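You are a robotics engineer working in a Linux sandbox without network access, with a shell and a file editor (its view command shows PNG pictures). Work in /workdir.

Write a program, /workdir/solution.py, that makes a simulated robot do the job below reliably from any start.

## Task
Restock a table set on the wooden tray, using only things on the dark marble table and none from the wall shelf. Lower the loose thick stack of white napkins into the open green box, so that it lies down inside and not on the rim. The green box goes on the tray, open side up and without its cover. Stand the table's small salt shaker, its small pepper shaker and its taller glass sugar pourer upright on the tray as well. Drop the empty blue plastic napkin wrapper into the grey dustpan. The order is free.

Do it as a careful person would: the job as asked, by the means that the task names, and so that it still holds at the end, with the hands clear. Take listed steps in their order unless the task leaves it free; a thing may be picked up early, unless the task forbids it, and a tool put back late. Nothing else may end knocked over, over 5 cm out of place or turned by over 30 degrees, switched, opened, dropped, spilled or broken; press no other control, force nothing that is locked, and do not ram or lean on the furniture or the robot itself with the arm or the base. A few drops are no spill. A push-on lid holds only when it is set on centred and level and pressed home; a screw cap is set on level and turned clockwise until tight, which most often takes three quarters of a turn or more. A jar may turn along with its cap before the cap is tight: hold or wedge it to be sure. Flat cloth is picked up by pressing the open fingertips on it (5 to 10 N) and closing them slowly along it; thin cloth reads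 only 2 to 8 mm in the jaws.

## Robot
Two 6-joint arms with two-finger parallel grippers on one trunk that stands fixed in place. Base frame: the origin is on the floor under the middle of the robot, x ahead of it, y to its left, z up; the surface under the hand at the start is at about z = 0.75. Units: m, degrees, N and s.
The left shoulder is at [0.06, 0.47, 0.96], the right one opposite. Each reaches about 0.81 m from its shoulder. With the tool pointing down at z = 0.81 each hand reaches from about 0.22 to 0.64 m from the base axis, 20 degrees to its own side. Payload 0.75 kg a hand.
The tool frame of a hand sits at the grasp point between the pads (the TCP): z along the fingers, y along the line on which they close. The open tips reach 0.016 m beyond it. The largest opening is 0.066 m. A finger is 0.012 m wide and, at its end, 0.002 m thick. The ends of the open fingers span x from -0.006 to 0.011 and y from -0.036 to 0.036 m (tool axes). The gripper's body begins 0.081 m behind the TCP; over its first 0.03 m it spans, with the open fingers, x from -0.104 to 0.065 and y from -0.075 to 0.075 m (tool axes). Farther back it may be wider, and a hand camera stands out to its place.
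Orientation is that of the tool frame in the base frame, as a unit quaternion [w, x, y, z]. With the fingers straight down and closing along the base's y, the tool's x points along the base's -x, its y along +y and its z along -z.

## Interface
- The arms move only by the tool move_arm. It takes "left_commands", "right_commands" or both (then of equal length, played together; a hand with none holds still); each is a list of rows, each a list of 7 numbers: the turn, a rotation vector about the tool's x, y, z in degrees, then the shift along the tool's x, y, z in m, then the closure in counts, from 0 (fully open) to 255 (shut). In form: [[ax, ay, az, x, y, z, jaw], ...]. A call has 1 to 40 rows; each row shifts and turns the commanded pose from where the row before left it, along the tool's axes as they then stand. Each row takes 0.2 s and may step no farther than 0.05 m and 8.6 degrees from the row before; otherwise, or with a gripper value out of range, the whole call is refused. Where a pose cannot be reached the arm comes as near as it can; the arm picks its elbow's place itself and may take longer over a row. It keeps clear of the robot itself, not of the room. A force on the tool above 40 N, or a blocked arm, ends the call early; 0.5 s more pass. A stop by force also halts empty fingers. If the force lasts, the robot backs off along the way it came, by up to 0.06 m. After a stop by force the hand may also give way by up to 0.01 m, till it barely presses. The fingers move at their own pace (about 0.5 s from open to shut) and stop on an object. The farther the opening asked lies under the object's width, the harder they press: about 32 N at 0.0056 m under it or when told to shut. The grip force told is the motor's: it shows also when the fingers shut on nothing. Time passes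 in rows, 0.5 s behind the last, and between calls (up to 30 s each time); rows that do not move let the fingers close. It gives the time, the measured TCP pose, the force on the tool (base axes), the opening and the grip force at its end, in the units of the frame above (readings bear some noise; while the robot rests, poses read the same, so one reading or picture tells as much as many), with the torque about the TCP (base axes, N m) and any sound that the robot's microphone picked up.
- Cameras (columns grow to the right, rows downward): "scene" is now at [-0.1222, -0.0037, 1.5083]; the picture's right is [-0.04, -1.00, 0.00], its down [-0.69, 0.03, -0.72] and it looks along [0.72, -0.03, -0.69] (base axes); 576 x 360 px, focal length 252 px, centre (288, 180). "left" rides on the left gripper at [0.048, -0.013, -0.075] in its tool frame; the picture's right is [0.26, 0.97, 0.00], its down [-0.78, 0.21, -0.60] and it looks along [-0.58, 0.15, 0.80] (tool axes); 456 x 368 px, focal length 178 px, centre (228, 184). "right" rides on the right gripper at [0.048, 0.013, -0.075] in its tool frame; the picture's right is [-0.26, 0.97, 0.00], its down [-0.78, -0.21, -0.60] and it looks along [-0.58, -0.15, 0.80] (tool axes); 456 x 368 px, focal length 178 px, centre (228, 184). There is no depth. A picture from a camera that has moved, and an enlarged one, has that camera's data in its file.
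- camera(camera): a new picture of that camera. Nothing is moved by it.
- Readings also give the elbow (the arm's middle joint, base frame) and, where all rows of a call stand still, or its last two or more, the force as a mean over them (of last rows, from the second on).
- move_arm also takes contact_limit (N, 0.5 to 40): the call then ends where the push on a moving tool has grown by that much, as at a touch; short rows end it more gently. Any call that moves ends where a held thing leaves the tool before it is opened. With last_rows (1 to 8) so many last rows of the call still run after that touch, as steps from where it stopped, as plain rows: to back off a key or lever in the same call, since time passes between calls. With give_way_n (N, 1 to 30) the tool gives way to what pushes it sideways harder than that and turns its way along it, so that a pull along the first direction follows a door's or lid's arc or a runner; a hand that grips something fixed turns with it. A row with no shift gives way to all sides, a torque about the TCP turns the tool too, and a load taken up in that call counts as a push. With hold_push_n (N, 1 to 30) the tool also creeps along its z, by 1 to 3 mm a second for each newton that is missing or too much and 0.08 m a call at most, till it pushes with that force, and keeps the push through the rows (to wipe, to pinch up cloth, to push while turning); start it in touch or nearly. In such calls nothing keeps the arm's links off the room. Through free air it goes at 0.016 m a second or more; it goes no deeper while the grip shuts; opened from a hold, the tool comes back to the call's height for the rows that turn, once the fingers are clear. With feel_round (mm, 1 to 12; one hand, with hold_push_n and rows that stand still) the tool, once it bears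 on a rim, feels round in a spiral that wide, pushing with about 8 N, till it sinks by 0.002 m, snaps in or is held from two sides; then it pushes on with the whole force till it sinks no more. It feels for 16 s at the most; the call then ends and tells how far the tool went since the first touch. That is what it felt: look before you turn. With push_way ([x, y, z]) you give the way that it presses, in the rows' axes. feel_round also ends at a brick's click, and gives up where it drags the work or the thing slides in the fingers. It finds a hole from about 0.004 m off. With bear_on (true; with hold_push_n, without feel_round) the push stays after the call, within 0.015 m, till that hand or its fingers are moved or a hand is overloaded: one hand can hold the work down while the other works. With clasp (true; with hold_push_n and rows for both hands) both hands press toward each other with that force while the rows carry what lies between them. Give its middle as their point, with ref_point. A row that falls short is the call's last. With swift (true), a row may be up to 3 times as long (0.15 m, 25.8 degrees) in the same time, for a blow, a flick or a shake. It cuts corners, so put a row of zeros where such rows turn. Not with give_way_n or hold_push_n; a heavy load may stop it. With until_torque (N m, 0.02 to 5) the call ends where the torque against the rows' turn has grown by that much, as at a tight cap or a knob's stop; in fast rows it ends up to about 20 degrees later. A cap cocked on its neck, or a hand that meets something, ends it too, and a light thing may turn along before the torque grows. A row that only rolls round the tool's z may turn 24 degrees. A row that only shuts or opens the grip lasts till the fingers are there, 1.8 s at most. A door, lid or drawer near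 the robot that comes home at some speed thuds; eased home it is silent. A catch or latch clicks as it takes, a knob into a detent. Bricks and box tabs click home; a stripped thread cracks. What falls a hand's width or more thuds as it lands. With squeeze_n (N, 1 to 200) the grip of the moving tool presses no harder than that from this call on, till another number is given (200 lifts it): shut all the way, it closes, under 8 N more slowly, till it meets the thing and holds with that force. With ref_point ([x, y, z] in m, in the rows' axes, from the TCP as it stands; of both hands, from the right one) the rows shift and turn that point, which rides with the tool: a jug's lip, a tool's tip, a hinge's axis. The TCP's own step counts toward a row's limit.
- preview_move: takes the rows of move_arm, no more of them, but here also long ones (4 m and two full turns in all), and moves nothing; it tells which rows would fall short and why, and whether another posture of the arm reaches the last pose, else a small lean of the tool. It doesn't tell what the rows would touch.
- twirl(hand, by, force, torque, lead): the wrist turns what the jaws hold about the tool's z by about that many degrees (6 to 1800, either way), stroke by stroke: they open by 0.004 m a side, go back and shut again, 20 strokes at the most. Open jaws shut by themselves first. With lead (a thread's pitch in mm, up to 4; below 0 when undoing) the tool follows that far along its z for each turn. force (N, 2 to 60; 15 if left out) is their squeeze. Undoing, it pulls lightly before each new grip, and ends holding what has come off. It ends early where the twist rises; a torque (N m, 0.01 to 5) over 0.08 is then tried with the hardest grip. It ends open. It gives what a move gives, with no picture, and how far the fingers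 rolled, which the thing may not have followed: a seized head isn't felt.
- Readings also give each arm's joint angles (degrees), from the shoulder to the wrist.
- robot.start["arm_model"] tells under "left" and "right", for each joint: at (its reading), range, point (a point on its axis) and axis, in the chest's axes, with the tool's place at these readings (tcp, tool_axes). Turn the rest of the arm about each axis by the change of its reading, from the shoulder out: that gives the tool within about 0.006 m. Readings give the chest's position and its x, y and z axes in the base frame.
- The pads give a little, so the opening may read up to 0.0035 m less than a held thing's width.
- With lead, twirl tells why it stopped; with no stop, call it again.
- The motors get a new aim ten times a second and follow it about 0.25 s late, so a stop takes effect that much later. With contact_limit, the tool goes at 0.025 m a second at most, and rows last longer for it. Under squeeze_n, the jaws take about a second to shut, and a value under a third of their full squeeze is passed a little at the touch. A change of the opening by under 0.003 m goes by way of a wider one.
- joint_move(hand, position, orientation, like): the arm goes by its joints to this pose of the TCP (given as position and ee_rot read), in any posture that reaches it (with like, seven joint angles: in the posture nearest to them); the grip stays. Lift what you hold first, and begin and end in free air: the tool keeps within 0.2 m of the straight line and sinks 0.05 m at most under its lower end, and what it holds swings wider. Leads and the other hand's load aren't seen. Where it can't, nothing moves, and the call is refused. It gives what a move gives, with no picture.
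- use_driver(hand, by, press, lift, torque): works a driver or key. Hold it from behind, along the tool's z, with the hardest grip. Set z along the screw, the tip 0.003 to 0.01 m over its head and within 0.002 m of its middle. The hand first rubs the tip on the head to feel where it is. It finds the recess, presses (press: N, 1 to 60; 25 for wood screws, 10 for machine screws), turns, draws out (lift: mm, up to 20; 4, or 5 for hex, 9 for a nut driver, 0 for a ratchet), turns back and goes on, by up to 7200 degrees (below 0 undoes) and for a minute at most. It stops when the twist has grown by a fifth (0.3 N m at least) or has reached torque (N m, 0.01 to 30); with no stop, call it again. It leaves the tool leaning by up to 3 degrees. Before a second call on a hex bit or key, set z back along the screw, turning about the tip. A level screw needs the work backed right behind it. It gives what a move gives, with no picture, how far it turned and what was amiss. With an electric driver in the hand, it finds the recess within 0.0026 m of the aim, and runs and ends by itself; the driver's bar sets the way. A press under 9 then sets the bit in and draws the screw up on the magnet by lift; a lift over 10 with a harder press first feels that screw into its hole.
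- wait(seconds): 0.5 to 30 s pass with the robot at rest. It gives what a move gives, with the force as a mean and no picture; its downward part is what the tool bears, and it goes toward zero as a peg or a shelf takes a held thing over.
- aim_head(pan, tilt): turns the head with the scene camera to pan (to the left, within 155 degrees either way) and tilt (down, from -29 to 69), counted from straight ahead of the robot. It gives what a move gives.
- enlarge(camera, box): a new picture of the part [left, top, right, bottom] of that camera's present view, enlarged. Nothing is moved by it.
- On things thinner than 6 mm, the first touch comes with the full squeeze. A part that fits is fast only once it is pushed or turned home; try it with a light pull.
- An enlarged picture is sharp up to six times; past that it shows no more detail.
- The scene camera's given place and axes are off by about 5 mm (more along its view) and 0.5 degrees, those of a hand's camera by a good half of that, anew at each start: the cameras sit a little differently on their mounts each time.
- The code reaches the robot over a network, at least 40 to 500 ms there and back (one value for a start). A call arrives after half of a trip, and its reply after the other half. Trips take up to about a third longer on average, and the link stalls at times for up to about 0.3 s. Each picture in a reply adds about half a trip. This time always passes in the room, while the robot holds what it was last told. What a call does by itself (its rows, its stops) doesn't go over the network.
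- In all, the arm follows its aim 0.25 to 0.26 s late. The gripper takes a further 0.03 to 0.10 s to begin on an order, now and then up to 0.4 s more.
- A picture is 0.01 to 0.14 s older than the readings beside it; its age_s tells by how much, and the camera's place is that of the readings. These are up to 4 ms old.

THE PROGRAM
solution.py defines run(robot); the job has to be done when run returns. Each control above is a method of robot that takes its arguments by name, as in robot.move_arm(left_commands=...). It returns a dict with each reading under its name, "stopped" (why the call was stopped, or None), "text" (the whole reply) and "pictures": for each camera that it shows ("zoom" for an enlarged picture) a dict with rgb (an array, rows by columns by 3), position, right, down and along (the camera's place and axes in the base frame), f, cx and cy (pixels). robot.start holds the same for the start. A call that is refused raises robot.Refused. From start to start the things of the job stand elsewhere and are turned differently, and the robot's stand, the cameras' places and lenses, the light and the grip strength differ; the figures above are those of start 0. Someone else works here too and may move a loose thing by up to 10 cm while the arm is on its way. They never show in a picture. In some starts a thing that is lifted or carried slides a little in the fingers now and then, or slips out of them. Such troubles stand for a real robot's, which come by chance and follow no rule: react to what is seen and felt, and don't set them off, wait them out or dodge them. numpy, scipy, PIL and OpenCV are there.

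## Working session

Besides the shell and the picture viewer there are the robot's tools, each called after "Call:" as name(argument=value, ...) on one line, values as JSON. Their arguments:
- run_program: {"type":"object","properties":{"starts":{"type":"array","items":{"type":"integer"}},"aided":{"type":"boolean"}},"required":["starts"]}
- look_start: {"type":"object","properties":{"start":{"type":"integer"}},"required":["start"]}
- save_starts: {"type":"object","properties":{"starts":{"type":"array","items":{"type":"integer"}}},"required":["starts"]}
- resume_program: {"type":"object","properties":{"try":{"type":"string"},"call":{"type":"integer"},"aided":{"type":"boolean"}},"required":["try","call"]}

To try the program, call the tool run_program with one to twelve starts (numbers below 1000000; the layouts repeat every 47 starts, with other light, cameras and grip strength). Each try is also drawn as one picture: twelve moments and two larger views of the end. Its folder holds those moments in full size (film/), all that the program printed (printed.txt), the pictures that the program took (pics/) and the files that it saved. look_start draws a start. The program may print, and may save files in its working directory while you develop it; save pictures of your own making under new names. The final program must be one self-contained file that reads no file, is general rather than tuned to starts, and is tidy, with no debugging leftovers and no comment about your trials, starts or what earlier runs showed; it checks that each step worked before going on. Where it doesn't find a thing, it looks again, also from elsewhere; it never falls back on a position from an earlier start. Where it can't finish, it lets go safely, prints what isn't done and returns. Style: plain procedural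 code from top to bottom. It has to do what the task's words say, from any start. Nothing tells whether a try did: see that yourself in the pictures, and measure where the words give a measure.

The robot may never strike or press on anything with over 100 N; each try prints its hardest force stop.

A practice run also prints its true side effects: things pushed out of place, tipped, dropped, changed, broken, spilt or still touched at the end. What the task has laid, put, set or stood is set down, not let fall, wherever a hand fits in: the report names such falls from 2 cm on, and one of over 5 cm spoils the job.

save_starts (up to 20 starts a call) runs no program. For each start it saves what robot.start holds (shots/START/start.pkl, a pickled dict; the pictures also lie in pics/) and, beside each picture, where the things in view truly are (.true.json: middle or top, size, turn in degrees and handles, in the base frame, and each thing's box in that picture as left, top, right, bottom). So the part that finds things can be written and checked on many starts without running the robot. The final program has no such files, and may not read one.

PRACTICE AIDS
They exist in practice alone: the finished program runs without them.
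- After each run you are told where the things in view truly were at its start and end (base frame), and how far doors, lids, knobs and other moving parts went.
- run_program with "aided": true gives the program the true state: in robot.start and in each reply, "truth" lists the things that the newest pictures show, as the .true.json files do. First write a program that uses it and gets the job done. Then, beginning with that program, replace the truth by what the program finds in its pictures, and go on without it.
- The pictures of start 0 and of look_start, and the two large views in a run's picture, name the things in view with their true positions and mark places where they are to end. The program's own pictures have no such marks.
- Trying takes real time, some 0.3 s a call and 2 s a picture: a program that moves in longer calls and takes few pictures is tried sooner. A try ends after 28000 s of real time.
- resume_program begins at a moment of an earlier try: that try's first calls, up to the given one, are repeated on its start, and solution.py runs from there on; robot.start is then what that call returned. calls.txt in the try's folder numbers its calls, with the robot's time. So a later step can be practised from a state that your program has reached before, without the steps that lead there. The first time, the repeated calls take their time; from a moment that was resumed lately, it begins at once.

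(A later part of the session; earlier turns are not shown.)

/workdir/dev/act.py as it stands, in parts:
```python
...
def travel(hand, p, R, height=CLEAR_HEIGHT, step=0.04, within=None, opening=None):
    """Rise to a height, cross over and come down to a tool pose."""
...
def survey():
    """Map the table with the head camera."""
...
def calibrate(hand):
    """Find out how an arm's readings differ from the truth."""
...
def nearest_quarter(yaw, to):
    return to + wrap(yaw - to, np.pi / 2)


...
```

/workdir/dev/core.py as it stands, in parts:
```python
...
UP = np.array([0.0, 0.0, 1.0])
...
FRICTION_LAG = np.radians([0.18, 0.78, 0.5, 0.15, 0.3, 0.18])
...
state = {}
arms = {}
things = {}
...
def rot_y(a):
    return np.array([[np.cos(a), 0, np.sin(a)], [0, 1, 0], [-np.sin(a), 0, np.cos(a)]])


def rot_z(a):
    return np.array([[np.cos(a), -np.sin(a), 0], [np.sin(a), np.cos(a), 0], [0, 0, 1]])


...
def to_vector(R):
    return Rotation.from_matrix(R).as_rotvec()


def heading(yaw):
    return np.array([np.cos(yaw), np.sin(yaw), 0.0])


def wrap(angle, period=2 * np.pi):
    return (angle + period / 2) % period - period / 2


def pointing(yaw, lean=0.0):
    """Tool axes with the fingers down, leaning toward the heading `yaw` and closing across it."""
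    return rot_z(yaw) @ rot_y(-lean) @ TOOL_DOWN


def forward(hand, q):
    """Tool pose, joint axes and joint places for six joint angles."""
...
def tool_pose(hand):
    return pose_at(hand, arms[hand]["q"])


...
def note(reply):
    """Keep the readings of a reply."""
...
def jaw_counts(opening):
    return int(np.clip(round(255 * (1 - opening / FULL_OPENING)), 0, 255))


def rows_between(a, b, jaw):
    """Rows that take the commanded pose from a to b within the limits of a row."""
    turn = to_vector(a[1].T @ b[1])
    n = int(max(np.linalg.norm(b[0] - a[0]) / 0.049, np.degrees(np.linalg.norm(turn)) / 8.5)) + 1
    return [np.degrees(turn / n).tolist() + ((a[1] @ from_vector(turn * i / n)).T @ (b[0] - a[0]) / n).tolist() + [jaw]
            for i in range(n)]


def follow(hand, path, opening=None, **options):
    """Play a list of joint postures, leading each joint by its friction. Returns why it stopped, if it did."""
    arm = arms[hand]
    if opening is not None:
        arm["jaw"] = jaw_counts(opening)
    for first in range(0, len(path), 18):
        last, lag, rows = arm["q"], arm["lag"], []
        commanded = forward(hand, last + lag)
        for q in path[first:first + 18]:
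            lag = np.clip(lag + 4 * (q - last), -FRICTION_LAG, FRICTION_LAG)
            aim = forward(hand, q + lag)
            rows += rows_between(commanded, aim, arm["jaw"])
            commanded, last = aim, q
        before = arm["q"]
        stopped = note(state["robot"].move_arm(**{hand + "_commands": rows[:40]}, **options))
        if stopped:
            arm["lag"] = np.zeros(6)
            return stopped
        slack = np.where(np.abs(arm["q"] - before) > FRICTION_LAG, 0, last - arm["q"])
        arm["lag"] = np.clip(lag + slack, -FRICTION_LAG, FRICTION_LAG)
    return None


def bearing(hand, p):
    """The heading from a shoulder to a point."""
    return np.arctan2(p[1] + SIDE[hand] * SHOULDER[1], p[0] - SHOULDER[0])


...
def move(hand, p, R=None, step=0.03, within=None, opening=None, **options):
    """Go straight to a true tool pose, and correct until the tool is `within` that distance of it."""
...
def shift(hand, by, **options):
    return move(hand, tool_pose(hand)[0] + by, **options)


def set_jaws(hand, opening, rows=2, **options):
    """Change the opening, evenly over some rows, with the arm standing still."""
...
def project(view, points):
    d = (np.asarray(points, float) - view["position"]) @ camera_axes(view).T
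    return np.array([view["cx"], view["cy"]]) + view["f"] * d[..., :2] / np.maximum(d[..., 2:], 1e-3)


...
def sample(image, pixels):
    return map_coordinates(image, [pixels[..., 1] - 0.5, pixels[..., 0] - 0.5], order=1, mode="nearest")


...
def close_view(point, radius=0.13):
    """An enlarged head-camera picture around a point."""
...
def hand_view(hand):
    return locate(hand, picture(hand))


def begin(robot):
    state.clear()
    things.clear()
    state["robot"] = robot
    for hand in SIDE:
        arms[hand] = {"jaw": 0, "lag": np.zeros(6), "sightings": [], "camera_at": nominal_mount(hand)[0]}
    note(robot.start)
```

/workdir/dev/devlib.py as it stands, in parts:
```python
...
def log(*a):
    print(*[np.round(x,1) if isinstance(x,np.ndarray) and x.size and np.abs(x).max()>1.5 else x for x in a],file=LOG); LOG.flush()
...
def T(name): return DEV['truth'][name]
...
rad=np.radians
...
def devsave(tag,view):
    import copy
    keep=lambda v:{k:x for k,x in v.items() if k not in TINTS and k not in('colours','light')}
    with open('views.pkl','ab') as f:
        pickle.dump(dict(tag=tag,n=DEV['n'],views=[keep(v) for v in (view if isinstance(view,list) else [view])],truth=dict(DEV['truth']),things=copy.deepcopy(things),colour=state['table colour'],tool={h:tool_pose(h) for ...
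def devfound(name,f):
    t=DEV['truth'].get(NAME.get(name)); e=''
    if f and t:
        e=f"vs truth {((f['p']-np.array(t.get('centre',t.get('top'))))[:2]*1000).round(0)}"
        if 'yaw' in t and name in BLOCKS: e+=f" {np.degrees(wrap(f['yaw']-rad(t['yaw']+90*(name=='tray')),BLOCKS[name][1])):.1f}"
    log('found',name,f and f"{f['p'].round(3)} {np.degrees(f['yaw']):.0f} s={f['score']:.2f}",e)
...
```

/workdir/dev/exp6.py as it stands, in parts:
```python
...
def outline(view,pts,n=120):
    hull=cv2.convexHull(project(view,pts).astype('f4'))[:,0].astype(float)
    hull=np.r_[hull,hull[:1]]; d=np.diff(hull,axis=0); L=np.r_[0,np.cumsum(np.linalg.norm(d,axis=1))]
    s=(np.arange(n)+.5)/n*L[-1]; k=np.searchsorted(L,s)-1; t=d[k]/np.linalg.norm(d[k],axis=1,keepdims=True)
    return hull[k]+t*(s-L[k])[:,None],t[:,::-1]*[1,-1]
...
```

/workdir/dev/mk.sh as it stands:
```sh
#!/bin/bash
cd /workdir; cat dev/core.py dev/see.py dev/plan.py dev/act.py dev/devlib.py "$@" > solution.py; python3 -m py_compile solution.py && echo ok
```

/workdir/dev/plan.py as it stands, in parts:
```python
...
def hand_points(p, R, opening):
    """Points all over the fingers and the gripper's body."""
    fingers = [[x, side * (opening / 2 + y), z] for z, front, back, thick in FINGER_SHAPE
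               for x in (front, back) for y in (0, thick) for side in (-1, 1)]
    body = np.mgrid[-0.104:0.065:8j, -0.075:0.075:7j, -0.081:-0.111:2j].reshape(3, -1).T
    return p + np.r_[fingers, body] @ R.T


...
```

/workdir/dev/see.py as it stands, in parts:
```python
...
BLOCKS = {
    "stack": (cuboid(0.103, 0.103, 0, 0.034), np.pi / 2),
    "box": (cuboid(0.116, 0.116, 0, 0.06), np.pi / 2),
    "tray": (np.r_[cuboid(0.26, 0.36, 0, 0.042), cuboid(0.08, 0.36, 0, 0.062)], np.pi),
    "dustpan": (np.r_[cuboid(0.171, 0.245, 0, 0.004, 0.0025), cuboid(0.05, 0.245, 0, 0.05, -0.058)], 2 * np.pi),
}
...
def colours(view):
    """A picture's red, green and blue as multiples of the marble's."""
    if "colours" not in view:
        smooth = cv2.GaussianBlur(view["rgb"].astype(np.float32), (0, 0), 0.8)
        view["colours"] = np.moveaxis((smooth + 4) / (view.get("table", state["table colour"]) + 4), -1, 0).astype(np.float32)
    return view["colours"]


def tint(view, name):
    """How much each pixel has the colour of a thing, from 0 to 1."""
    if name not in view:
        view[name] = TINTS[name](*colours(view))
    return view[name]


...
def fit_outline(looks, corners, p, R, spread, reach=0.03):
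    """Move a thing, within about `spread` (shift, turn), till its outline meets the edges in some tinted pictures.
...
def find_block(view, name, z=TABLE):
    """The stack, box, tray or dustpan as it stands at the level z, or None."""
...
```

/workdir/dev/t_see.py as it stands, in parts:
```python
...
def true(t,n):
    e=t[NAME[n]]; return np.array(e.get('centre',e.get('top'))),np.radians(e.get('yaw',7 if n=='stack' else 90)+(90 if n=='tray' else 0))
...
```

```bash
cd /workdir; python3 - <<'E'
s=open('dev/core.py').read()
old=s[s.index("def follow("):s.index("def bearing(")]
new='''def follow(hand, path, opening=None, **options):
    """Play a list of joint postures, leading each joint by its friction. Returns why it stopped, if it did."""
    arm = arms[hand]
    goal = arm["jaw"] if opening is None else jaw_counts(opening)
    jaws = np.interp(np.arange(len(path)), [-1, min(len(path) - 1, 7)], [arm["jaw"], goal]).round().astype(int).tolist()
    for first in range(0, len(path), 18):
        last, lag, rows = arm["q"], arm["lag"], []
        commanded = forward(hand, last + lag)
        for q, arm["jaw"] in zip(path[first:first + 18], jaws[first:]):
            lag = np.clip(lag + 4 * (q - last), -FRICTION_LAG, FRICTION_LAG)
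            aim = forward(hand, q + lag)
            rows += rows_between(commanded, aim, arm["jaw"])
            commanded, last = aim, q
        before = arm["q"]
        stopped = note(state["robot"].move_arm(**{hand + "_commands": rows[:40]}, **options))
        if stopped:
            arm["lag"] = np.zeros(6)
            return stopped
        slack = np.where(np.abs(arm["q"] - before) > FRICTION_LAG, 0, last - arm["q"])
        arm["lag"] = np.clip(lag + slack, -FRICTION_LAG, FRICTION_LAG)
    return None


'''
open('dev/core.py','w').write(s.replace(old,new))
E
cat > dev/exp13.py <<'E'
def rel(tag,yaw):
    close_view(tool_pose('left')[0],.15); t=T('napkin stack'); p,R=tool_pose('left'); c=np.array(t['centre'])+DEV['off']
    k=np.array(t['corners']); e=k[1]-k[0]
    log('>>',tag,'open',arms['left']['opening'],'grip',arms['left']['grip'],'c-tcp',(rot_z(-yaw)@(c-p)*1000).round(0),'top-cz',round(1000*(t['top_z']-t['centre'][2])),'yaw',round(np.degrees(wrap(np.arctan2(e[1],e[0])-yaw,np.pi/2)),1),'F',arms['left']['force'].round())
def edge_grip(p,yaw,lean,roll,opening,low=.003):
    R=pointing(yaw,lean)@rot_z(roll); across=heading(yaw)*np.cos(lean)+UP*np.sin(lean)
    return p-heading(yaw)*.0515+UP*low+across*(opening/2+.002)-R@[.004,0,.016],R
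def pinch_try(lean,extra,low):
    h='left'; lean=rad(lean); log('>> TRY',round(np.degrees(lean)),extra,low)
    travel(h,np.array([.3,.42,.98]),pointing(0),opening=.06)
    s=find_block(close_view(things['stack']['p'],.25),'stack'); devfound('stack',s)
    if not s: return
    things['stack']=s; DEV['off']=(s['p']-T('napkin stack')['centre'])*[1,1,0]
    yaw=nearest_quarter(s['yaw'],rad(-83)); d=heading(yaw); G=lambda o,a=0:edge_grip(s['p']+d*a,yaw,lean,-np.pi/2,o,low)
    p,R=G(.06,-.015); travel(h,p+UP*.05,R); hand_view(h)
    move(h,p+UP*.02,R,within=.002); move(h,p,R,step=.005); move(h,*G(.06,.003),step=.005)
    o=(.034-low)/np.sin(lean)-.002-extra
    move(h,*G(o,.003),step=.002,opening=o); rel('touch',yaw); set_jaws(h,0,4,squeeze_n=200); rel('shut',yaw)
    at=tool_pose(h)[0]; q=np.array([.31,.31,at[2]]); R=rot_z(rad(-83)-yaw)@R; yaw=rad(-83)
    lost=move(h,np.r_[.31,at[1],at[2]+.004],R,step=.008) or move(h,q+UP*.09,R,step=.012); rel('lifted',yaw)
    for k in range(2):
        if lost: break
        lost=move(h,q+UP*.11+[0,.1,0],R,step=.045) or move(h,q+UP*.11,R,step=.045); rel('carried',yaw)
    if not lost:
        lost=move(h,q+UP*.12,rot_z(yaw)@rot_y(rad(30))@rot_z(-yaw)@R); rel('tilted',yaw); devsave('tilted',[close_view(q+UP*.1-[0,.04,0],.12),hand_view(h)])
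        move(h,q+UP*.05,R,step=.02); move(h,q+UP*.008,R,step=.008)
    set_jaws(h,.04,3); shift(h,UP*.03-d*.03)
def run(robot):
    begin(robot); survey(); calibrate('left')
    for a in((50,0,.003),(42,0,.003),(58,0,.003),(50,.008,.003),(58,.008,.002),(42,.008,.003),(35,.004,.003)): pinch_try(*a)
E
dev/mk.sh dev/exp13.py
```

```text
ok
```

Call:
run_program(starts=[5,11], aided=true)

```text
start 5: the program ran to its end; ended at 352 s after 218 calls; force stops 4, the hardest at 40 N; side effects: none; picture: runs/017_start5/film.png
truly, at the start (base frame, m): napkin stack middle [0.37, 0.28, 0.767]; spare napkin box top [0.344, 0.045, 0.753], turned 104.0 degrees; spare napkin box middle [0.344, 0.045, 0.78], turned 104.0 degrees; tray top [0.56, -0.091, 0.759], turned 89.0 degrees; salt shaker middle [0.346, -0.127, 0.794], turned -37.0 degrees; pepper shaker middle [0.237, -0.11, 0.794], turned 165.0 degrees; sugar pourer middle [0.317, -0.329, 0.817], turned 70.0 degrees; napkin wrapper middle [0.533, 0.521, 0.763]; dustpan top [0.639, 0.307, 0.755], turned -1.0 degrees; dustpan middle [0.601, 0.308, 0.782], turned -1.0 degrees; wooden tray middle [0.56, -0.091, 0.781], turned 89.0 degrees
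truly, at the end (base frame, m): napkin stack middle [0.287, 0.303, 0.767]; spare napkin box top [0.344, 0.045, 0.753], turned 104.0 degrees; spare napkin box middle [0.344, 0.045, 0.78], turned 104.0 degrees; tray top [0.56, -0.091, 0.759], turned 89.0 degrees; salt shaker middle [0.346, -0.127, 0.794], turned -37.0 degrees; pepper shaker middle [0.237, -0.11, 0.794], turned 165.0 degrees; sugar pourer middle [0.317, -0.329, 0.817], turned 70.0 degrees; napkin wrapper middle [0.533, 0.521, 0.763]; dustpan top [0.639, 0.307, 0.755], turned -1.0 degrees; dustpan middle [0.601, 0.308, 0.782], turned -1.0 degrees

start 11: the program ran to its end; ended at 302 s after 225 calls; force stops 0; side effects: none; picture: runs/017_start11/film.png
truly, at the start (base frame, m): napkin stack middle [0.42, 0.23, 0.767]; spare napkin box top [0.352, 0.018, 0.753], turned 54.0 degrees; spare napkin box middle [0.352, 0.018, 0.78], turned 54.0 degrees; tray top [0.632, -0.106, 0.759], turned 100.0 degrees; salt shaker middle [0.28, -0.117, 0.794], turned 180.0 degrees; pepper shaker middle [0.367, -0.169, 0.794], turned -127.0 degrees; sugar pourer middle [0.326, -0.279, 0.817], turned 125.0 degrees; napkin wrapper middle [0.583, 0.471, 0.763]; dustpan top [0.65, 0.24, 0.755], turned 0.0 degrees; wooden tray middle [0.632, -0.106, 0.781], turned 100.0 degrees; dustpan middle [0.612, 0.24, 0.782], turned 0.0 degrees
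truly, at the end (base frame, m): napkin stack middle [0.31, 0.257, 0.767]; spare napkin box top [0.352, 0.018, 0.753], turned 54.0 degrees; spare napkin box middle [0.352, 0.018, 0.78], turned 54.0 degrees; tray top [0.632, -0.106, 0.759], turned 100.0 degrees; salt shaker middle [0.28, -0.117, 0.794], turned 180.0 degrees; pepper shaker middle [0.367, -0.169, 0.794], turned -127.0 degrees; sugar pourer middle [0.326, -0.279, 0.817], turned 125.0 degrees; napkin wrapper middle [0.583, 0.471, 0.763]; dustpan top [0.65, 0.24, 0.755], turned 0.0 degrees; dustpan middle [0.612, 0.24, 0.782], turned 0.0 degrees
```

```bash
cd /workdir; for s in 5 11; do echo == $s; grep ">>\|STOP" runs/017_start$s/log.txt | cut -c1-175 | sed 's/^>> //; s/err=.*STOP/STOP/'; done
```

```text
== 5
TRY 50 0 0.003
touch open 0.0378 grip 0.3 c-tcp [ 54.  -4. -14.] top-cz 17 yaw 0.6 F [-7. -2.  8.]
shut open 0.0238 grip 22.2 c-tcp [ 53.  -5. -12.] top-cz 22 yaw -0.6 F [-7.  0. 10.]
lifted open 0.023 grip 21.3 c-tcp [ 52.  -6. -15.] top-cz 23 yaw -1.5 F [ -2.   0. -12.]
carried open 0.0229 grip 20.4 c-tcp [ 53.  -6. -16.] top-cz 22 yaw -0.9 F [14.  0. -7.]
carried open 0.0229 grip 21.0 c-tcp [ 52.  -7. -16.] top-cz 22 yaw -0.9 F [14.  0. -8.]
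tilted open 0.0229 grip 20.6 c-tcp [ 37.  -6. -41.] top-cz 37 yaw -0.5 F [-8.  4. -5.]
TRY 42 0 0.003
touch open 0.0431 grip 2.7 c-tcp [ 48.  -5. -15.] top-cz 17 yaw -0.1 F [-9.  1. 11.]
shut open 0.0361 grip 22.3 c-tcp [ 47.  -5. -14.] top-cz 22 yaw -0.7 F [-9.  2. 11.]
lifted open 0.0246 grip 22.9 c-tcp [ 49.  -7. -20.] top-cz 20 yaw -0.9 F [ -2.  -1. -12.]
carried open 0.0243 grip 21.9 c-tcp [ 50.  -7. -20.] top-cz 19 yaw -0.9 F [-3.  2. -7.]
carried open 0.0243 grip 22.0 c-tcp [ 50.  -6. -20.] top-cz 19 yaw -1.4 F [-12.   3.   2.]
tilted open 0.0242 grip 21.4 c-tcp [ 35.  -7. -41.] top-cz 38 yaw -0.5 F [-11.   7.  -2.]
TRY 58 0 0.003
touch open 0.035 grip 0.3 c-tcp [ 60.  -4. -13.] top-cz 17 yaw 0.1 F [-5. -2.  8.]
shut open 0.0196 grip 22.8 c-tcp [ 58.  -4. -11.] top-cz 21 yaw 0.0 F [-4.  0.  8.]
lifted open 0.0193 grip 22.0 c-tcp [ 57.  -6. -15.] top-cz 19 yaw -0.4 F [ 13.  -1. -12.]
carried open 0.0193 grip 22.1 c-tcp [ 58.  -6. -16.] top-cz 19 yaw -0.3 F [ 13.   1. -10.]
carried open 0.0192 grip 22.1 c-tcp [ 58.  -6. -16.] top-cz 19 yaw -0.4 F [13.  1. -9.]
tilted open 0.0192 grip 21.9 c-tcp [ 44.  -5. -41.] top-cz 38 yaw 0.6 F [ 0.  2. -9.]
TRY 50 0.008 0.003
[112] t=183.2 l p=[0.3119 0.2997 0.7871] STOP stopped in row 4 (left hand): the force on the tool passed its 
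touch open 0.0324 grip 5.0 c-tcp [ 54.  -6. -13.] top-cz 18 yaw -0.4 F [-9.  5. 15.]
shut open 0.0261 grip 22.4 c-tcp [ 52.  -5. -12.] top-cz 21 yaw -0.9 F [-7.  4. 14.]
lifted open 0.0257 grip 21.0 c-tcp [ 52.  -6. -16.] top-cz 19 yaw -0.3 F [  0.  -2. -12.]
carried open 0.0257 grip 20.7 c-tcp [ 54.  -5. -16.] top-cz 19 yaw 0.7 F [4. 0. 0.]
carried open 0.0257 grip 20.6 c-tcp [ 54.  -7. -16.] top-cz 19 yaw -0.4 F [15. -0. -8.]
tilted open 0.0219 grip 22.2 c-tcp [ 39.  -6. -40.] top-cz 37 yaw -0.0 F [-5.  3. -7.]
TRY 58 0.008 0.002
[141] t=230.1 l p=[0.3128 0.3065 0.7885] STOP stopped in row 4 (left hand): the force on the tool passed its 
touch open 0.03 grip 10.0 c-tcp [ 57.  -6. -10.] top-cz 19 yaw -1.2 F [-12.   6.  25.]
shut open 0.0238 grip 20.9 c-tcp [56. -7. -9.] top-cz 21 yaw -1.8 F [-11.   6.  25.]
lifted open 0.0204 grip 21.4 c-tcp [ 56.  -7. -13.] top-cz 23 yaw -2.1 F [ 11.  -3. -12.]
carried open 0.0204 grip 21.1 c-tcp [ 57.  -7. -13.] top-cz 22 yaw -1.5 F [ 13.   1. -10.]
carried open 0.0203 grip 20.9 c-tcp [ 58.  -6. -13.] top-cz 22 yaw -1.0 F [ 13.   0. -10.]
tilted open 0.0203 grip 20.7 c-tcp [ 43.  -7. -38.] top-cz 35 yaw -1.1 F [ -0.   0. -10.]
TRY 42 0.008 0.003
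[169] t=275.2 l p=[0.3148 0.2917 0.786 ] STOP stopped in row 4 (left hand): the force on the tool passed its 
touch open 0.0383 grip 9.0 c-tcp [ 47.  -7. -13.] top-cz 19 yaw -0.3 F [-3. -1. 11.]
shut open 0.035 grip 20.9 c-tcp [ 47.  -7. -13.] top-cz 21 yaw -0.4 F [-2.  1. 11.]
lifted open 0.0289 grip 21.5 c-tcp [ 47.  -6. -17.] top-cz 21 yaw 0.2 F [ -2.  -2. -13.]
carried open 0.0289 grip 22.2 c-tcp [ 49.  -5. -17.] top-cz 21 yaw 1.4 F [ 9. -0. -9.]
carried open 0.0244 grip 22.5 c-tcp [ 50.  -7. -20.] top-cz 20 yaw -0.8 F [-7.  3.  1.]
tilted open 0.0241 grip 21.6 c-tcp [ 34.  -8. -40.] top-cz 39 yaw -1.0 F [-11.   7.  -2.]
TRY 35 0.004 0.003
[197] t=319.8 l p=[0.3107 0.2993 0.7843] STOP stopped in row 4 (left hand): the force on the tool passed its 
[198] t=321.7 l p=[0.314  0.2961 0.7825] STOP stopped in row 3 (left hand): the held thing left the tool; the co
touch open 0.0498 grip 3.1 c-tcp [ 40.  -5. -15.] top-cz 18 yaw -1.0 F [-1.  0.  2.]
shut open 0.0417 grip 22.1 c-tcp [ 39.  -5. -15.] top-cz 20 yaw -1.1 F [0. 2. 2.]
lifted open 0.0373 grip 22.7 c-tcp [ 40.  -5. -17.] top-cz 19 yaw -0.8 F [ -0.  -0. -13.]
carried open 0.0373 grip 22.2 c-tcp [ 41.  -5. -17.] top-cz 19 yaw 0.3 F [-9.  4.  3.]
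carried open 0.0379 grip 22.4 c-tcp [ 42.  -5. -17.] top-cz 19 yaw -0.3 F [-12.   4.   0.]
tilted open 0.0379 grip 22.2 c-tcp [ 28.  -6. -34.] top-cz 39 yaw -0.4 F [-11.   8.  -3.]
[215] t=344.7 l p=[0.3079 0.311  0.8661] STOP stopped in row 5 (left hand): the held thing left the tool; t
== 11
TRY 50 0 0.003
touch open 0.0393 grip 0.2 c-tcp [ 54.  -6. -13.] top-cz 17 yaw 0.7 F [ 3. -2.  5.]
shut open 0.0232 grip 25.3 c-tcp [ 51.  -5. -11.] top-cz 24 yaw 1.1 F [-1. -0.  7.]
lifted open 0.0226 grip 23.9 c-tcp [ 51.  -6. -12.] top-cz 22 yaw 0.2 F [ -2.  -2. -10.]
carried open 0.0226 grip 24.0 c-tcp [ 52.  -6. -14.] top-cz 22 yaw 0.7 F [10.  2. -5.]
carried open 0.0225 grip 24.1 c-tcp [ 53.  -6. -14.] top-cz 22 yaw 0.1 F [10.  2. -6.]
tilted open 0.0225 grip 24.4 c-tcp [ 37.  -6. -38.] top-cz 37 yaw -0.0 F [-4.  2. -6.]
TRY 42 0 0.003
touch open 0.0445 grip 0.7 c-tcp [ 47.  -4. -15.] top-cz 17 yaw 0.1 F [-4. -0.  7.]
shut open 0.0307 grip 25.3 c-tcp [ 46.  -5. -13.] top-cz 22 yaw 0.1 F [-5.  0.  8.]
lifted open 0.0304 grip 24.5 c-tcp [ 45.  -4. -14.] top-cz 21 yaw 0.7 F [ -0.  -2. -10.]
carried open 0.0302 grip 23.8 c-tcp [ 47.  -5. -15.] top-cz 20 yaw -0.4 F [ 4.  2. -3.]
carried open 0.0242 grip 24.5 c-tcp [ 49.  -4. -18.] top-cz 19 yaw -0.8 F [ 9.  1. -4.]
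tilted open 0.0237 grip 23.8 c-tcp [ 34.  -5. -39.] top-cz 39 yaw -0.5 F [-9.  5. -2.]
TRY 58 0 0.003
touch open 0.0349 grip 0.0 c-tcp [ 57.  -4. -13.] top-cz 17 yaw -0.2 F [-3. -1.  7.]
shut open 0.0191 grip 25.5 c-tcp [ 55.  -5. -10.] top-cz 21 yaw -0.2 F [-4.  0.  7.]
lifted open 0.019 grip 25.8 c-tcp [ 56.  -4. -12.] top-cz 21 yaw 0.2 F [ -1.  -2. -10.]
carried open 0.019 grip 25.4 c-tcp [ 56.  -4. -13.] top-cz 20 yaw 0.2 F [10.  2. -8.]
carried open 0.019 grip 25.4 c-tcp [ 57.  -3. -13.] top-cz 21 yaw 0.2 F [ 9.  2. -8.]
tilted open 0.019 grip 25.4 c-tcp [ 42.  -4. -38.] top-cz 37 yaw 1.1 F [ 2.  2. -9.]
TRY 50 0.008 0.003
[118] t=161.9 l p=[0.3175 0.2957 0.7802] STOP stopped in row 8 (left hand): the held thing left the tool; the
touch open 0.0319 grip 2.7 c-tcp [ 51.  -3. -12.] top-cz 19 yaw -1.4 F [-2.  2. -0.]
shut open 0.0213 grip 23.1 c-tcp [ 52.  -3. -13.] top-cz 20 yaw -0.2 F [-0.  1.  2.]
lifted open 0.0212 grip 22.4 c-tcp [ 52.  -2. -16.] top-cz 20 yaw 0.8 F [ -0.  -2. -10.]
carried open 0.0212 grip 21.9 c-tcp [ 54.  -2. -17.] top-cz 18 yaw 1.4 F [11.  1. -6.]
carried open 0.0209 grip 22.1 c-tcp [ 53.  -2. -16.] top-cz 18 yaw 0.3 F [ 8.  2. -7.]
tilted open 0.0206 grip 21.2 c-tcp [ 38.  -2. -41.] top-cz 39 yaw 0.1 F [-2.  2. -8.]
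TRY 58 0.008 0.002
touch open 0.0288 grip 5.9 c-tcp [57. -3. -7.] top-cz 20 yaw 0.5 F [-4. -3. 11.]
shut open 0.0186 grip 25.9 c-tcp [56. -3. -7.] top-cz 25 yaw 0.4 F [-2.  1. 14.]
lifted open 0.0188 grip 25.9 c-tcp [ 56.  -3. -12.] top-cz 22 yaw 0.2 F [ -0.  -1. -10.]
carried open 0.0188 grip 26.3 c-tcp [ 57.  -2. -12.] top-cz 22 yaw 0.7 F [10.  3. -8.]
carried open 0.0181 grip 25.9 c-tcp [ 57.  -2. -13.] top-cz 21 yaw 1.4 F [ 9.  2. -8.]
tilted open 0.018 grip 26.3 c-tcp [ 44.  -2. -37.] top-cz 35 yaw 1.7 F [ 2.  2. -8.]
TRY 42 0.008 0.003
touch open 0.0357 grip 4.4 c-tcp [ 48.  -3. -14.] top-cz 19 yaw -1.0 F [ 3. -3.  9.]
shut open 0.0285 grip 25.2 c-tcp [ 47.  -3. -12.] top-cz 22 yaw -1.0 F [ 0. -3. 10.]
lifted open 0.0244 grip 24.0 c-tcp [ 49.  -2. -16.] top-cz 19 yaw -0.4 F [ -1.  -2. -11.]
carried open 0.0244 grip 23.6 c-tcp [ 50.  -2. -18.] top-cz 19 yaw -0.4 F [ 4.  1. -1.]
carried open 0.0235 grip 23.1 c-tcp [ 49.  -4. -18.] top-cz 20 yaw -3.6 F [10.  1. -2.]
tilted open 0.019 grip 23.9 c-tcp [ 32.  -2. -46.] top-cz 45 yaw -1.2 F [-8.  5. -3.]
TRY 35 0.004 0.003
touch open 0.0488 grip 2.1 c-tcp [ 41.  -4. -15.] top-cz 18 yaw 0.5 F [-8.  0.  9.]
shut open 0.0369 grip 25.3 c-tcp [ 40.  -5. -15.] top-cz 21 yaw 0.5 F [-5.  1.  8.]
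lifted open 0.02 grip 25.9 c-tcp [ 48.  -4. -30.] top-cz 29 yaw 1.1 F [  0.  -2. -10.]
carried open 0.02 grip 25.5 c-tcp [ 48.  -3. -30.] top-cz 29 yaw 1.6 F [-10.   3.   2.]
carried open 0.0199 grip 25.1 c-tcp [ 48.  -3. -30.] top-cz 30 yaw 1.1 F [-9.  4.  3.]
tilted open 0.0193 grip 24.4 c-tcp [ 27.  -3. -49.] top-cz 47 yaw 0.9 F [-9.  7. -1.]
```

```bash
cd /workdir
cat > dev/vload.py <<'E'
import pickle,sys
def load(path):
    out=[]
    with open(path+'/views.pkl','rb') as f:
        while True:
            try: out.append(pickle.load(f))
            except EOFError: return out
E
python3 - <<'E'
import sys; sys.path.insert(0,'dev')
from vload import *; import cv2,numpy as np
ims=[]
for s in (5,11):
    r=[x for x in load(f'runs/017_start{s}') if x['tag']=='tilted'][2]
    ims.append(np.hstack([v['rgb'][:360,:,::-1] for v in r['views']]))
cv2.imwrite('dev/g.png',np.vstack(ims))
E
```

```text
(no output)
```

View /workdir/dev/g.png

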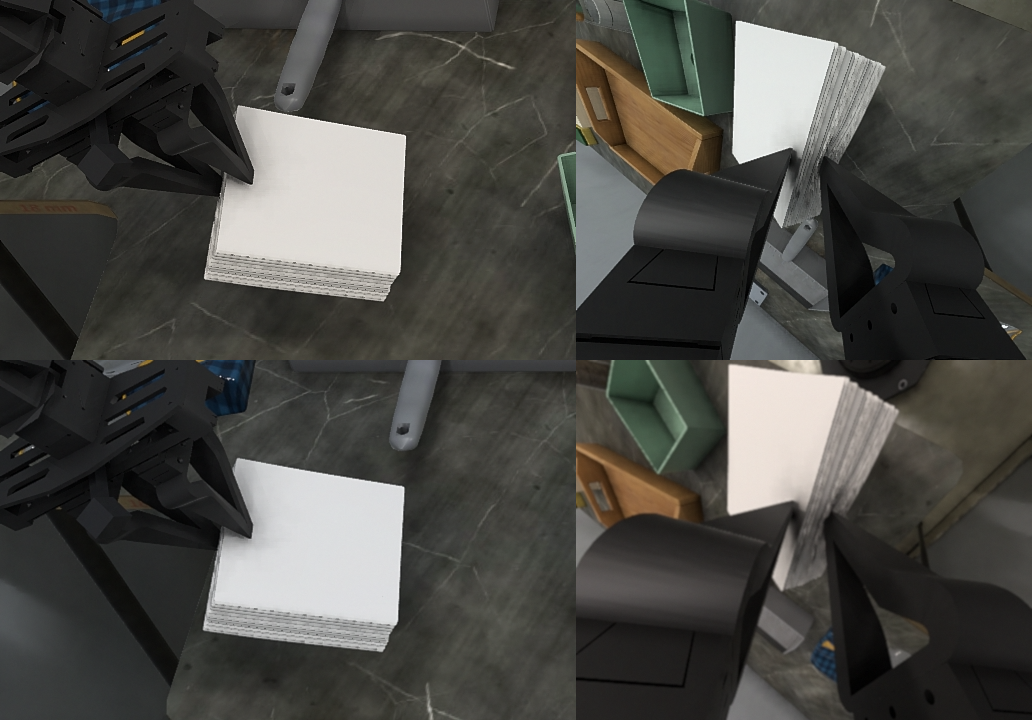

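```bash
cd /workdir; cat > dev/t_air.py <<'E'
import sys; sys.path.insert(0,'/workdir/dev')
from vload import *
for f in ('core','see','plan'): exec(open(f'/workdir/dev/{f}.py').read())
np.set_printoptions(precision=1,suppress=True,linewidth=200)
def hand_mask(view,p,R,o):
    points = hand_points(p, R, o)
    mask = np.array(view["hidden"], np.uint8)
    for part in (points[:40:2], points[1:40:2], points[40:]):
        cv2.fillConvexPoly(mask, cv2.convexHull(project(view, part).astype(np.int32)), 1)
    return dict(view, hidden=mask > 0)
ims=[]
for s in (5,11):
    rs=load(f'/workdir/runs/017_start{s}')
    for r,lean in zip([x for x in rs if x['tag']=='tilted'],(50,42,58,50,58,42,35)):
        state['table colour']=r['colour']; at,ax=r['tool']['left']; t=r['truth']['napkin stack']
        off=(r['things']['box']['p']-r['truth']['spare napkin box']['centre'])*[1,1,0]
        R0=rot_z(np.radians(-83))@rot_y(np.radians(30)); c0=at+R0@[0.057-(58-lean)*.0006,-.004,-.014]
        views=[hand_mask(r['views'][0],at,ax,r['opening']['left']),r['views'][1]]
        shape=BLOCKS['stack'][0]-UP*.017; line=f'{s} {lean} '
        for looks in (views[:1],views[1:],views):
            p,R,sc=fit_outline([(v,tint(v,'stack')) for v in looks],shape,c0,R0,np.array([.004]*3+[.08]*3),.015)
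            line+=f"| {sc:.2f} c{(p-t['centre']-off)*1000} top {1000*((p+shape@R.T)[:,2].max()-t['top_z']):.1f} r{np.degrees(to_vector(R0.T@R))} "
        print(line)
        if lean==58:
            o=[]
            for v in views:
                im=v['rgb'][...,::-1].copy(); im[v['hidden']]//=2; pts,_=outline(v,shape,p,R)
                for u in project(v,p+pts@R.T): cv2.circle(im,tuple(np.clip(u,-9,999).astype(int)),1,(0,0,255),-1)
                o.append(im[:360])
            ims.append(np.hstack(o))
cv2.imwrite('/workdir/dev/g.png',np.vstack(ims[::2]))
E
python3 dev/t_air.py
```

```text
5 50 | 1.00 c[-5.5 -2.8  7.1] top 10.2 r[-1.6 -4.9 -1.2] | 0.98 c[-1.8  0.5  2.4] top 4.5 r[-0.4 -4.6 -0.9] | 0.98 c[-1.7 -0.4  1.6] top 3.9 r[-0.4 -4.4 -0.9] 
5 42 | 0.99 c[-4.3 -2.8  6.3] top 8.1 r[-0.8 -3.  -1.6] | 0.98 c[-1.2  0.5  2.5] top 4.0 r[-0.1 -2.3 -1.1] | 0.96 c[-1.1 -0.6  1.4] top 2.9 r[ 0.2 -2.  -1. ] 
5 58 | 1.00 c[-4.1 -2.7  6. ] top 7.1 r[-0.1 -3.8  0. ] | 0.90 c[-1.2  2.1  7. ] top 10.7 r[ 0.6 -0.5  0.1] | 0.97 c[-1.1 -0.7  1.4] top 3.8 r[ 1.1 -3.1  0.4] 
5 50 | 1.00 c[-4.6 -2.8  6.2] top 8.9 r[-1.  -4.2 -0.6] | 0.95 c[-1.8  0.7  1.5] top 3.7 r[-0.  -3.8 -0.5] | 0.95 c[-1.5 -0.6  1.1] top 3.8 r[ 0.3 -3.  -0.3] 
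5 58 | 1.00 c[-6.2 -3.4  9.2] top 10.1 r[-0.7 -7.1 -1.8] | 0.89 c[-1.9  1.   2. ] top 2.2 r[ 0.9 -6.6 -1.4] | 0.96 c[-1.7 -0.3  2.1] top 3.4 r[ 1.2 -5.4 -1.2] 
5 42 | 0.97 c[-3.1 -1.8  5.3] top 6.6 r[-0.6 -2.6 -2.2] | 0.98 c[-0.8  1.4  2. ] top 3.1 r[ 0.1 -1.8 -1.8] | 0.95 c[-0.6  0.2  1.3] top 2.4 r[ 0.5 -1.1 -1.5] 
5 35 | 0.99 c[-2.4 -1.2  3.6] top 3.3 r[ 0.2 -3.1 -1.1] | 0.85 c[-0.6  0.6  1.1] top 2.0 r[ 0.5 -1.3 -0.4] | 0.91 c[-0.5  0.1  0.6] top 1.9 r[ 0.9 -1.3 -0.2] 
11 50 | 1.00 c[-5.8 -2.   5.1] top 6.4 r[-0.5 -5.8 -0.8] | 0.91 c[-2.1 -0.4  0.4] top 1.4 r[ 0.6 -5.4 -0.9] | 0.95 c[-2.3 -0.3  0.1] top 1.0 r[ 0.7 -5.7 -0.9] 
11 42 | 1.00 c[-5.2 -2.6  3.9] top 5.0 r[-1.1 -3.3 -2.1] | 0.84 c[-2.8 -1.4  0.3] top 1.5 r[-0.6 -2.4 -1.9] | 0.93 c[-2.7 -1.2  0.4] top 1.2 r[-0.4 -2.6 -1.8] 
11 58 | 1.00 c[-4.5 -2.4  3.8] top 4.5 r[-0.7 -5.  -0.1] | 0.83 c[-1.6 -0.7  1.3] top 2.6 r[ 0.2 -3.7  0.3] | 0.94 c[-1.8 -1.   0.1] top 0.8 r[ 0.2 -4.6  0.3] 
11 50 | 1.00 c[-4.7 -2.1  3.6] top 3.5 r[ 0.1 -2.6 -0.6] | 0.97 c[-2.9 -0.4  0.4] top 1.0 r[ 0.8 -2.3 -0. ] | 0.98 c[-2.8 -0.8  0.6] top 1.8 r[ 1.  -1.7 -0. ] 
11 58 | 1.00 c[-5.5 -2.1  4.5] top 5.7 r[-1.4 -6.5  0.2] | 0.84 c[-2.3 -0.4  0.3] top 0.9 r[-0.5 -6.   0.7] | 0.93 c[-2.4 -0.4  0.1] top 0.7 r[-0.5 -6.1  0.6] 
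11 42 | 0.96 c[-3.3 -1.8  1.6] top 2.9 r[-0.7  7.6 -2. ] | 0.89 c[-2.7 -1.2  0.9] top 2.6 r[-0.2  9.2 -1.7] | 0.93 c[-2.6 -1.3  0.4] top 1.7 r[-0.   8.9 -1.6] 
11 35 | 0.97 c[-3.6 -1.5  1.4] top 2.9 r[ 0.7 13.9  0.1] | 0.86 c[-3.  -1.1 -1.2] top 0.8 r[ 0.6 14.8  0.5] | 0.91 c[-2.7 -1.  -0.1] top 2.4 r[ 1.1 15.1  0.5] 
```

View /workdir/dev/g.png

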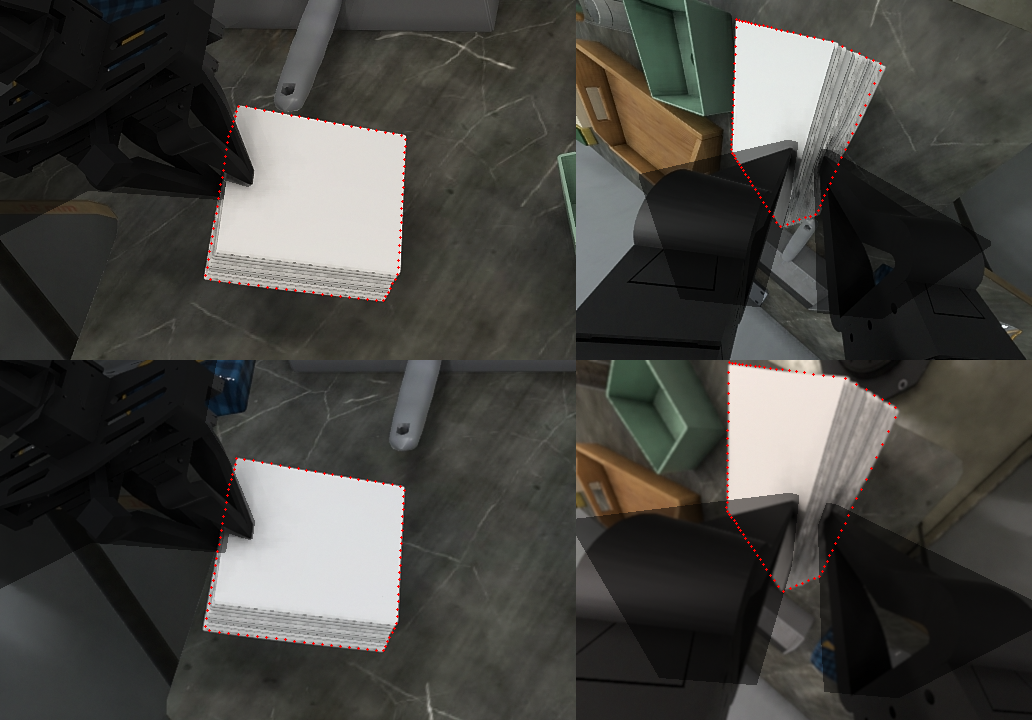

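```bash
cd /workdir
cat > dev/t_misc.py <<'E'
import sys,glob; sys.path.insert(0,'/workdir/dev')
from vload import *
for f in ('core','see','plan'): exec(open(f'/workdir/dev/{f}.py').read())
np.set_printoptions(precision=2,suppress=True,linewidth=200)
ims=[]
for d in sorted(glob.glob('/workdir/runs/01[2-7]_*')):
    r=load(d)[0]; v=r['views'][0]; state['table colour']=r['colour']; t=r['truth']
    if 'full napkin box' not in t: print(d,'no truth'); continue
    c=np.array(t['full napkin box']['centre']); pts=[c+[0.03,0.03,.03],c+[-.058,0,0],c+[0,.058,0],np.array(t['napkin stack']['centre'])+[0,0,.017]]
    print(d[-11:],c,t['full napkin box']['yaw'],[np.array([sample(ch,project(v,p)[None])[0] for ch in colours(v)]) for p in pts])
    if len(ims)<4:
        u=project(v,c).astype(int); ims.append(v['rgb'][u[1]-130:u[1]+110,u[0]-150:u[0]+150,::-1])
cv2.imwrite('/workdir/dev/g.png',np.hstack(ims))
rs=load('/workdir/runs/012_start7'); print([r['tag'] for r in rs])
E
python3 dev/t_misc.py
```

```text
Traceback (most recent call last):
  File "/workdir/dev/t_misc.py", line 7, in <module>
    r=load(d)[0]; v=r['views'][0]; state['table colour']=r['colour']; t=r['truth']
      ~~~~^^^
  File "/workdir/dev/vload.py", line 4, in load
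    with open(path+'/views.pkl','rb') as f:
         ~~~~^^^^^^^^^^^^^^^^^^^^^^^^
FileNotFoundError: [Errno 2] No such file or directory: '/workdir/runs/012_start7/views.pkl'
```

View /workdir/dev/g.png

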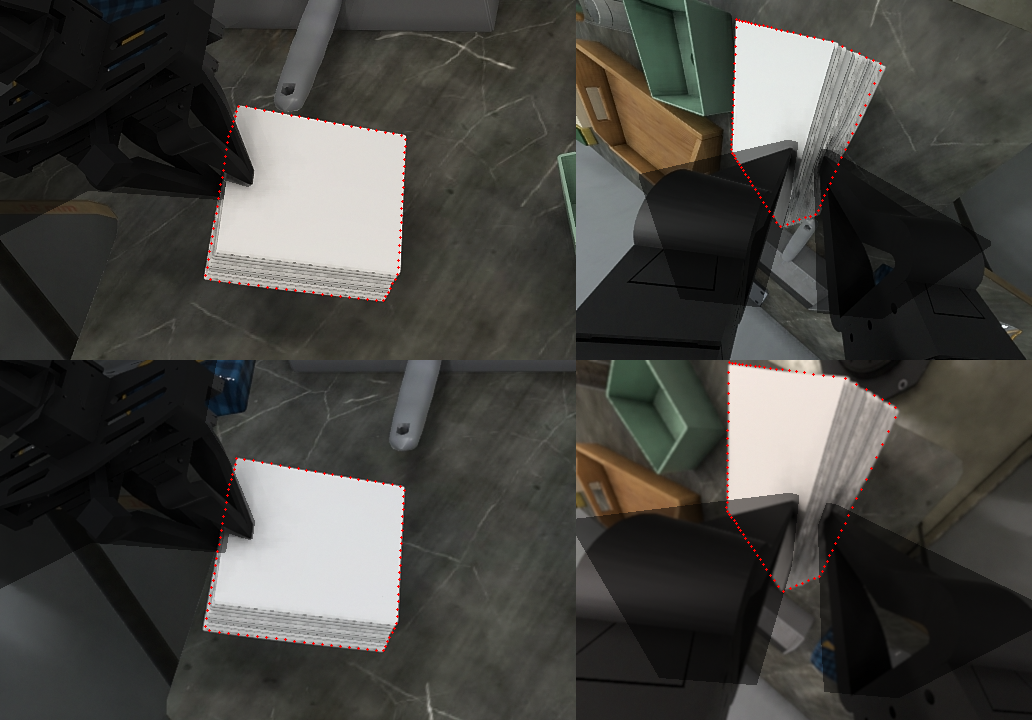

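```bash
cd /workdir; ls runs/*/views.pkl runs/012*/; sed -i "s#sorted(glob.glob('/workdir/runs/01\[2-7\]_\*'))#[f[:-10] for f in sorted(glob.glob('/workdir/runs/*/views.pkl'))]#; /012_start7/d" dev/t_misc.py; python3 dev/t_misc.py
```

```text
runs/013_start15/views.pkl
runs/013_start7/views.pkl
runs/014_start10/views.pkl
runs/014_start11/views.pkl
runs/014_start12/views.pkl
runs/014_start13/views.pkl
runs/014_start15/views.pkl
runs/014_start7/views.pkl
runs/015_start11/views.pkl
runs/015_start13/views.pkl
runs/015_start21/views.pkl
runs/015_start5/views.pkl
runs/016_start5/views.pkl
runs/017_start11/views.pkl
runs/017_start5/views.pkl

runs/012_start7/:
calls.txt
film.png
log.txt
printed.txt
solution.py
/workdir/runs/013_start15 no truth
/workdir/runs/013_start7 no truth
/workdir/runs/014_start10 no truth
/workdir/runs/014_start11 no truth
014_start12 [ 0.55 -0.44  0.79] -82.0 [array([2.54, 2.45, 2.36], dtype=float32), array([2.17, 2.06, 1.95], dtype=float32), array([1.8 , 1.68, 1.53], dtype=float32), array([3.06, 3.07, 3.34], dtype=float32)]
/workdir/runs/014_start13 no truth
/workdir/runs/014_start15 no truth
/workdir/runs/014_start7 no truth
/workdir/runs/015_start11 no truth
/workdir/runs/015_start13 no truth
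/workdir/runs/015_start21 no truth
/workdir/runs/015_start5 no truth
/workdir/runs/016_start5 no truth
/workdir/runs/017_start11 no truth
/workdir/runs/017_start5 no truth
```

View /workdir/dev/g.png

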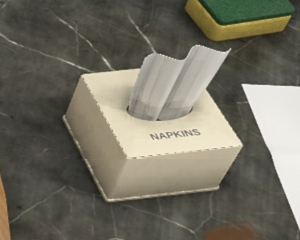

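```bash
cd /workdir; python3 - <<'E'
import sys,json,glob; sys.path.insert(0,'dev')
from vload import *; import cv2,numpy as np
ims=[]
for d in ('014_start12','015_start21','015_start13','014_start15'):
    v=load('runs/'+d)[0]['views'][0]['rgb']; h,w=v.shape[:2]
    ims.append(cv2.resize(v[int(h*.03):int(h*.68),int(w*.08):int(w*.95),::-1],(840,392),interpolation=cv2.INTER_AREA))
cv2.imwrite('dev/g.png',np.vstack([np.hstack(ims[:2]),np.hstack(ims[2:])]))
for s in range(30):
    d={}
    for f in glob.glob(f'shots/{s}/pics/*.true.json'):
        for t in json.load(open(f))['things']: d[t['name']]=t
    print(s,[(n[:12],t.get('centre',t.get('top'))[:2]) for n,t in d.items() if n not in('napkin stack','spare napkin box','tray','salt shaker','pepper shaker','sugar pourer','napkin wrapper','dustpan','wooden tray','full napkin box base','standing paper napkin')])
E
```

```text
0 []
1 []
2 []
3 [('full napkin ', [0.55, -0.44]), ('open paper n', [0.54, -0.68])]
4 []
5 []
6 [('full napkin ', [0.55, -0.44])]
7 []
8 []
9 [('full napkin ', [0.65, -0.44])]
10 []
11 []
12 []
13 []
14 []
15 []
16 [('full napkin ', [0.55, -0.44]), ('boxed napkin', [0.55, -0.44]), ('open paper n', [0.54, -0.68])]
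17 []
18 []
19 []
20 []
21 []
22 []
23 []
24 []
25 [('full napkin ', [0.55, -0.44]), ('boxed napkin', [0.55, -0.44]), ('open paper n', [0.54, -0.68])]
26 []
27 []
28 []
29 [('full napkin ', [0.55, -0.44]), ('open paper n', [0.54, -0.68])]
```

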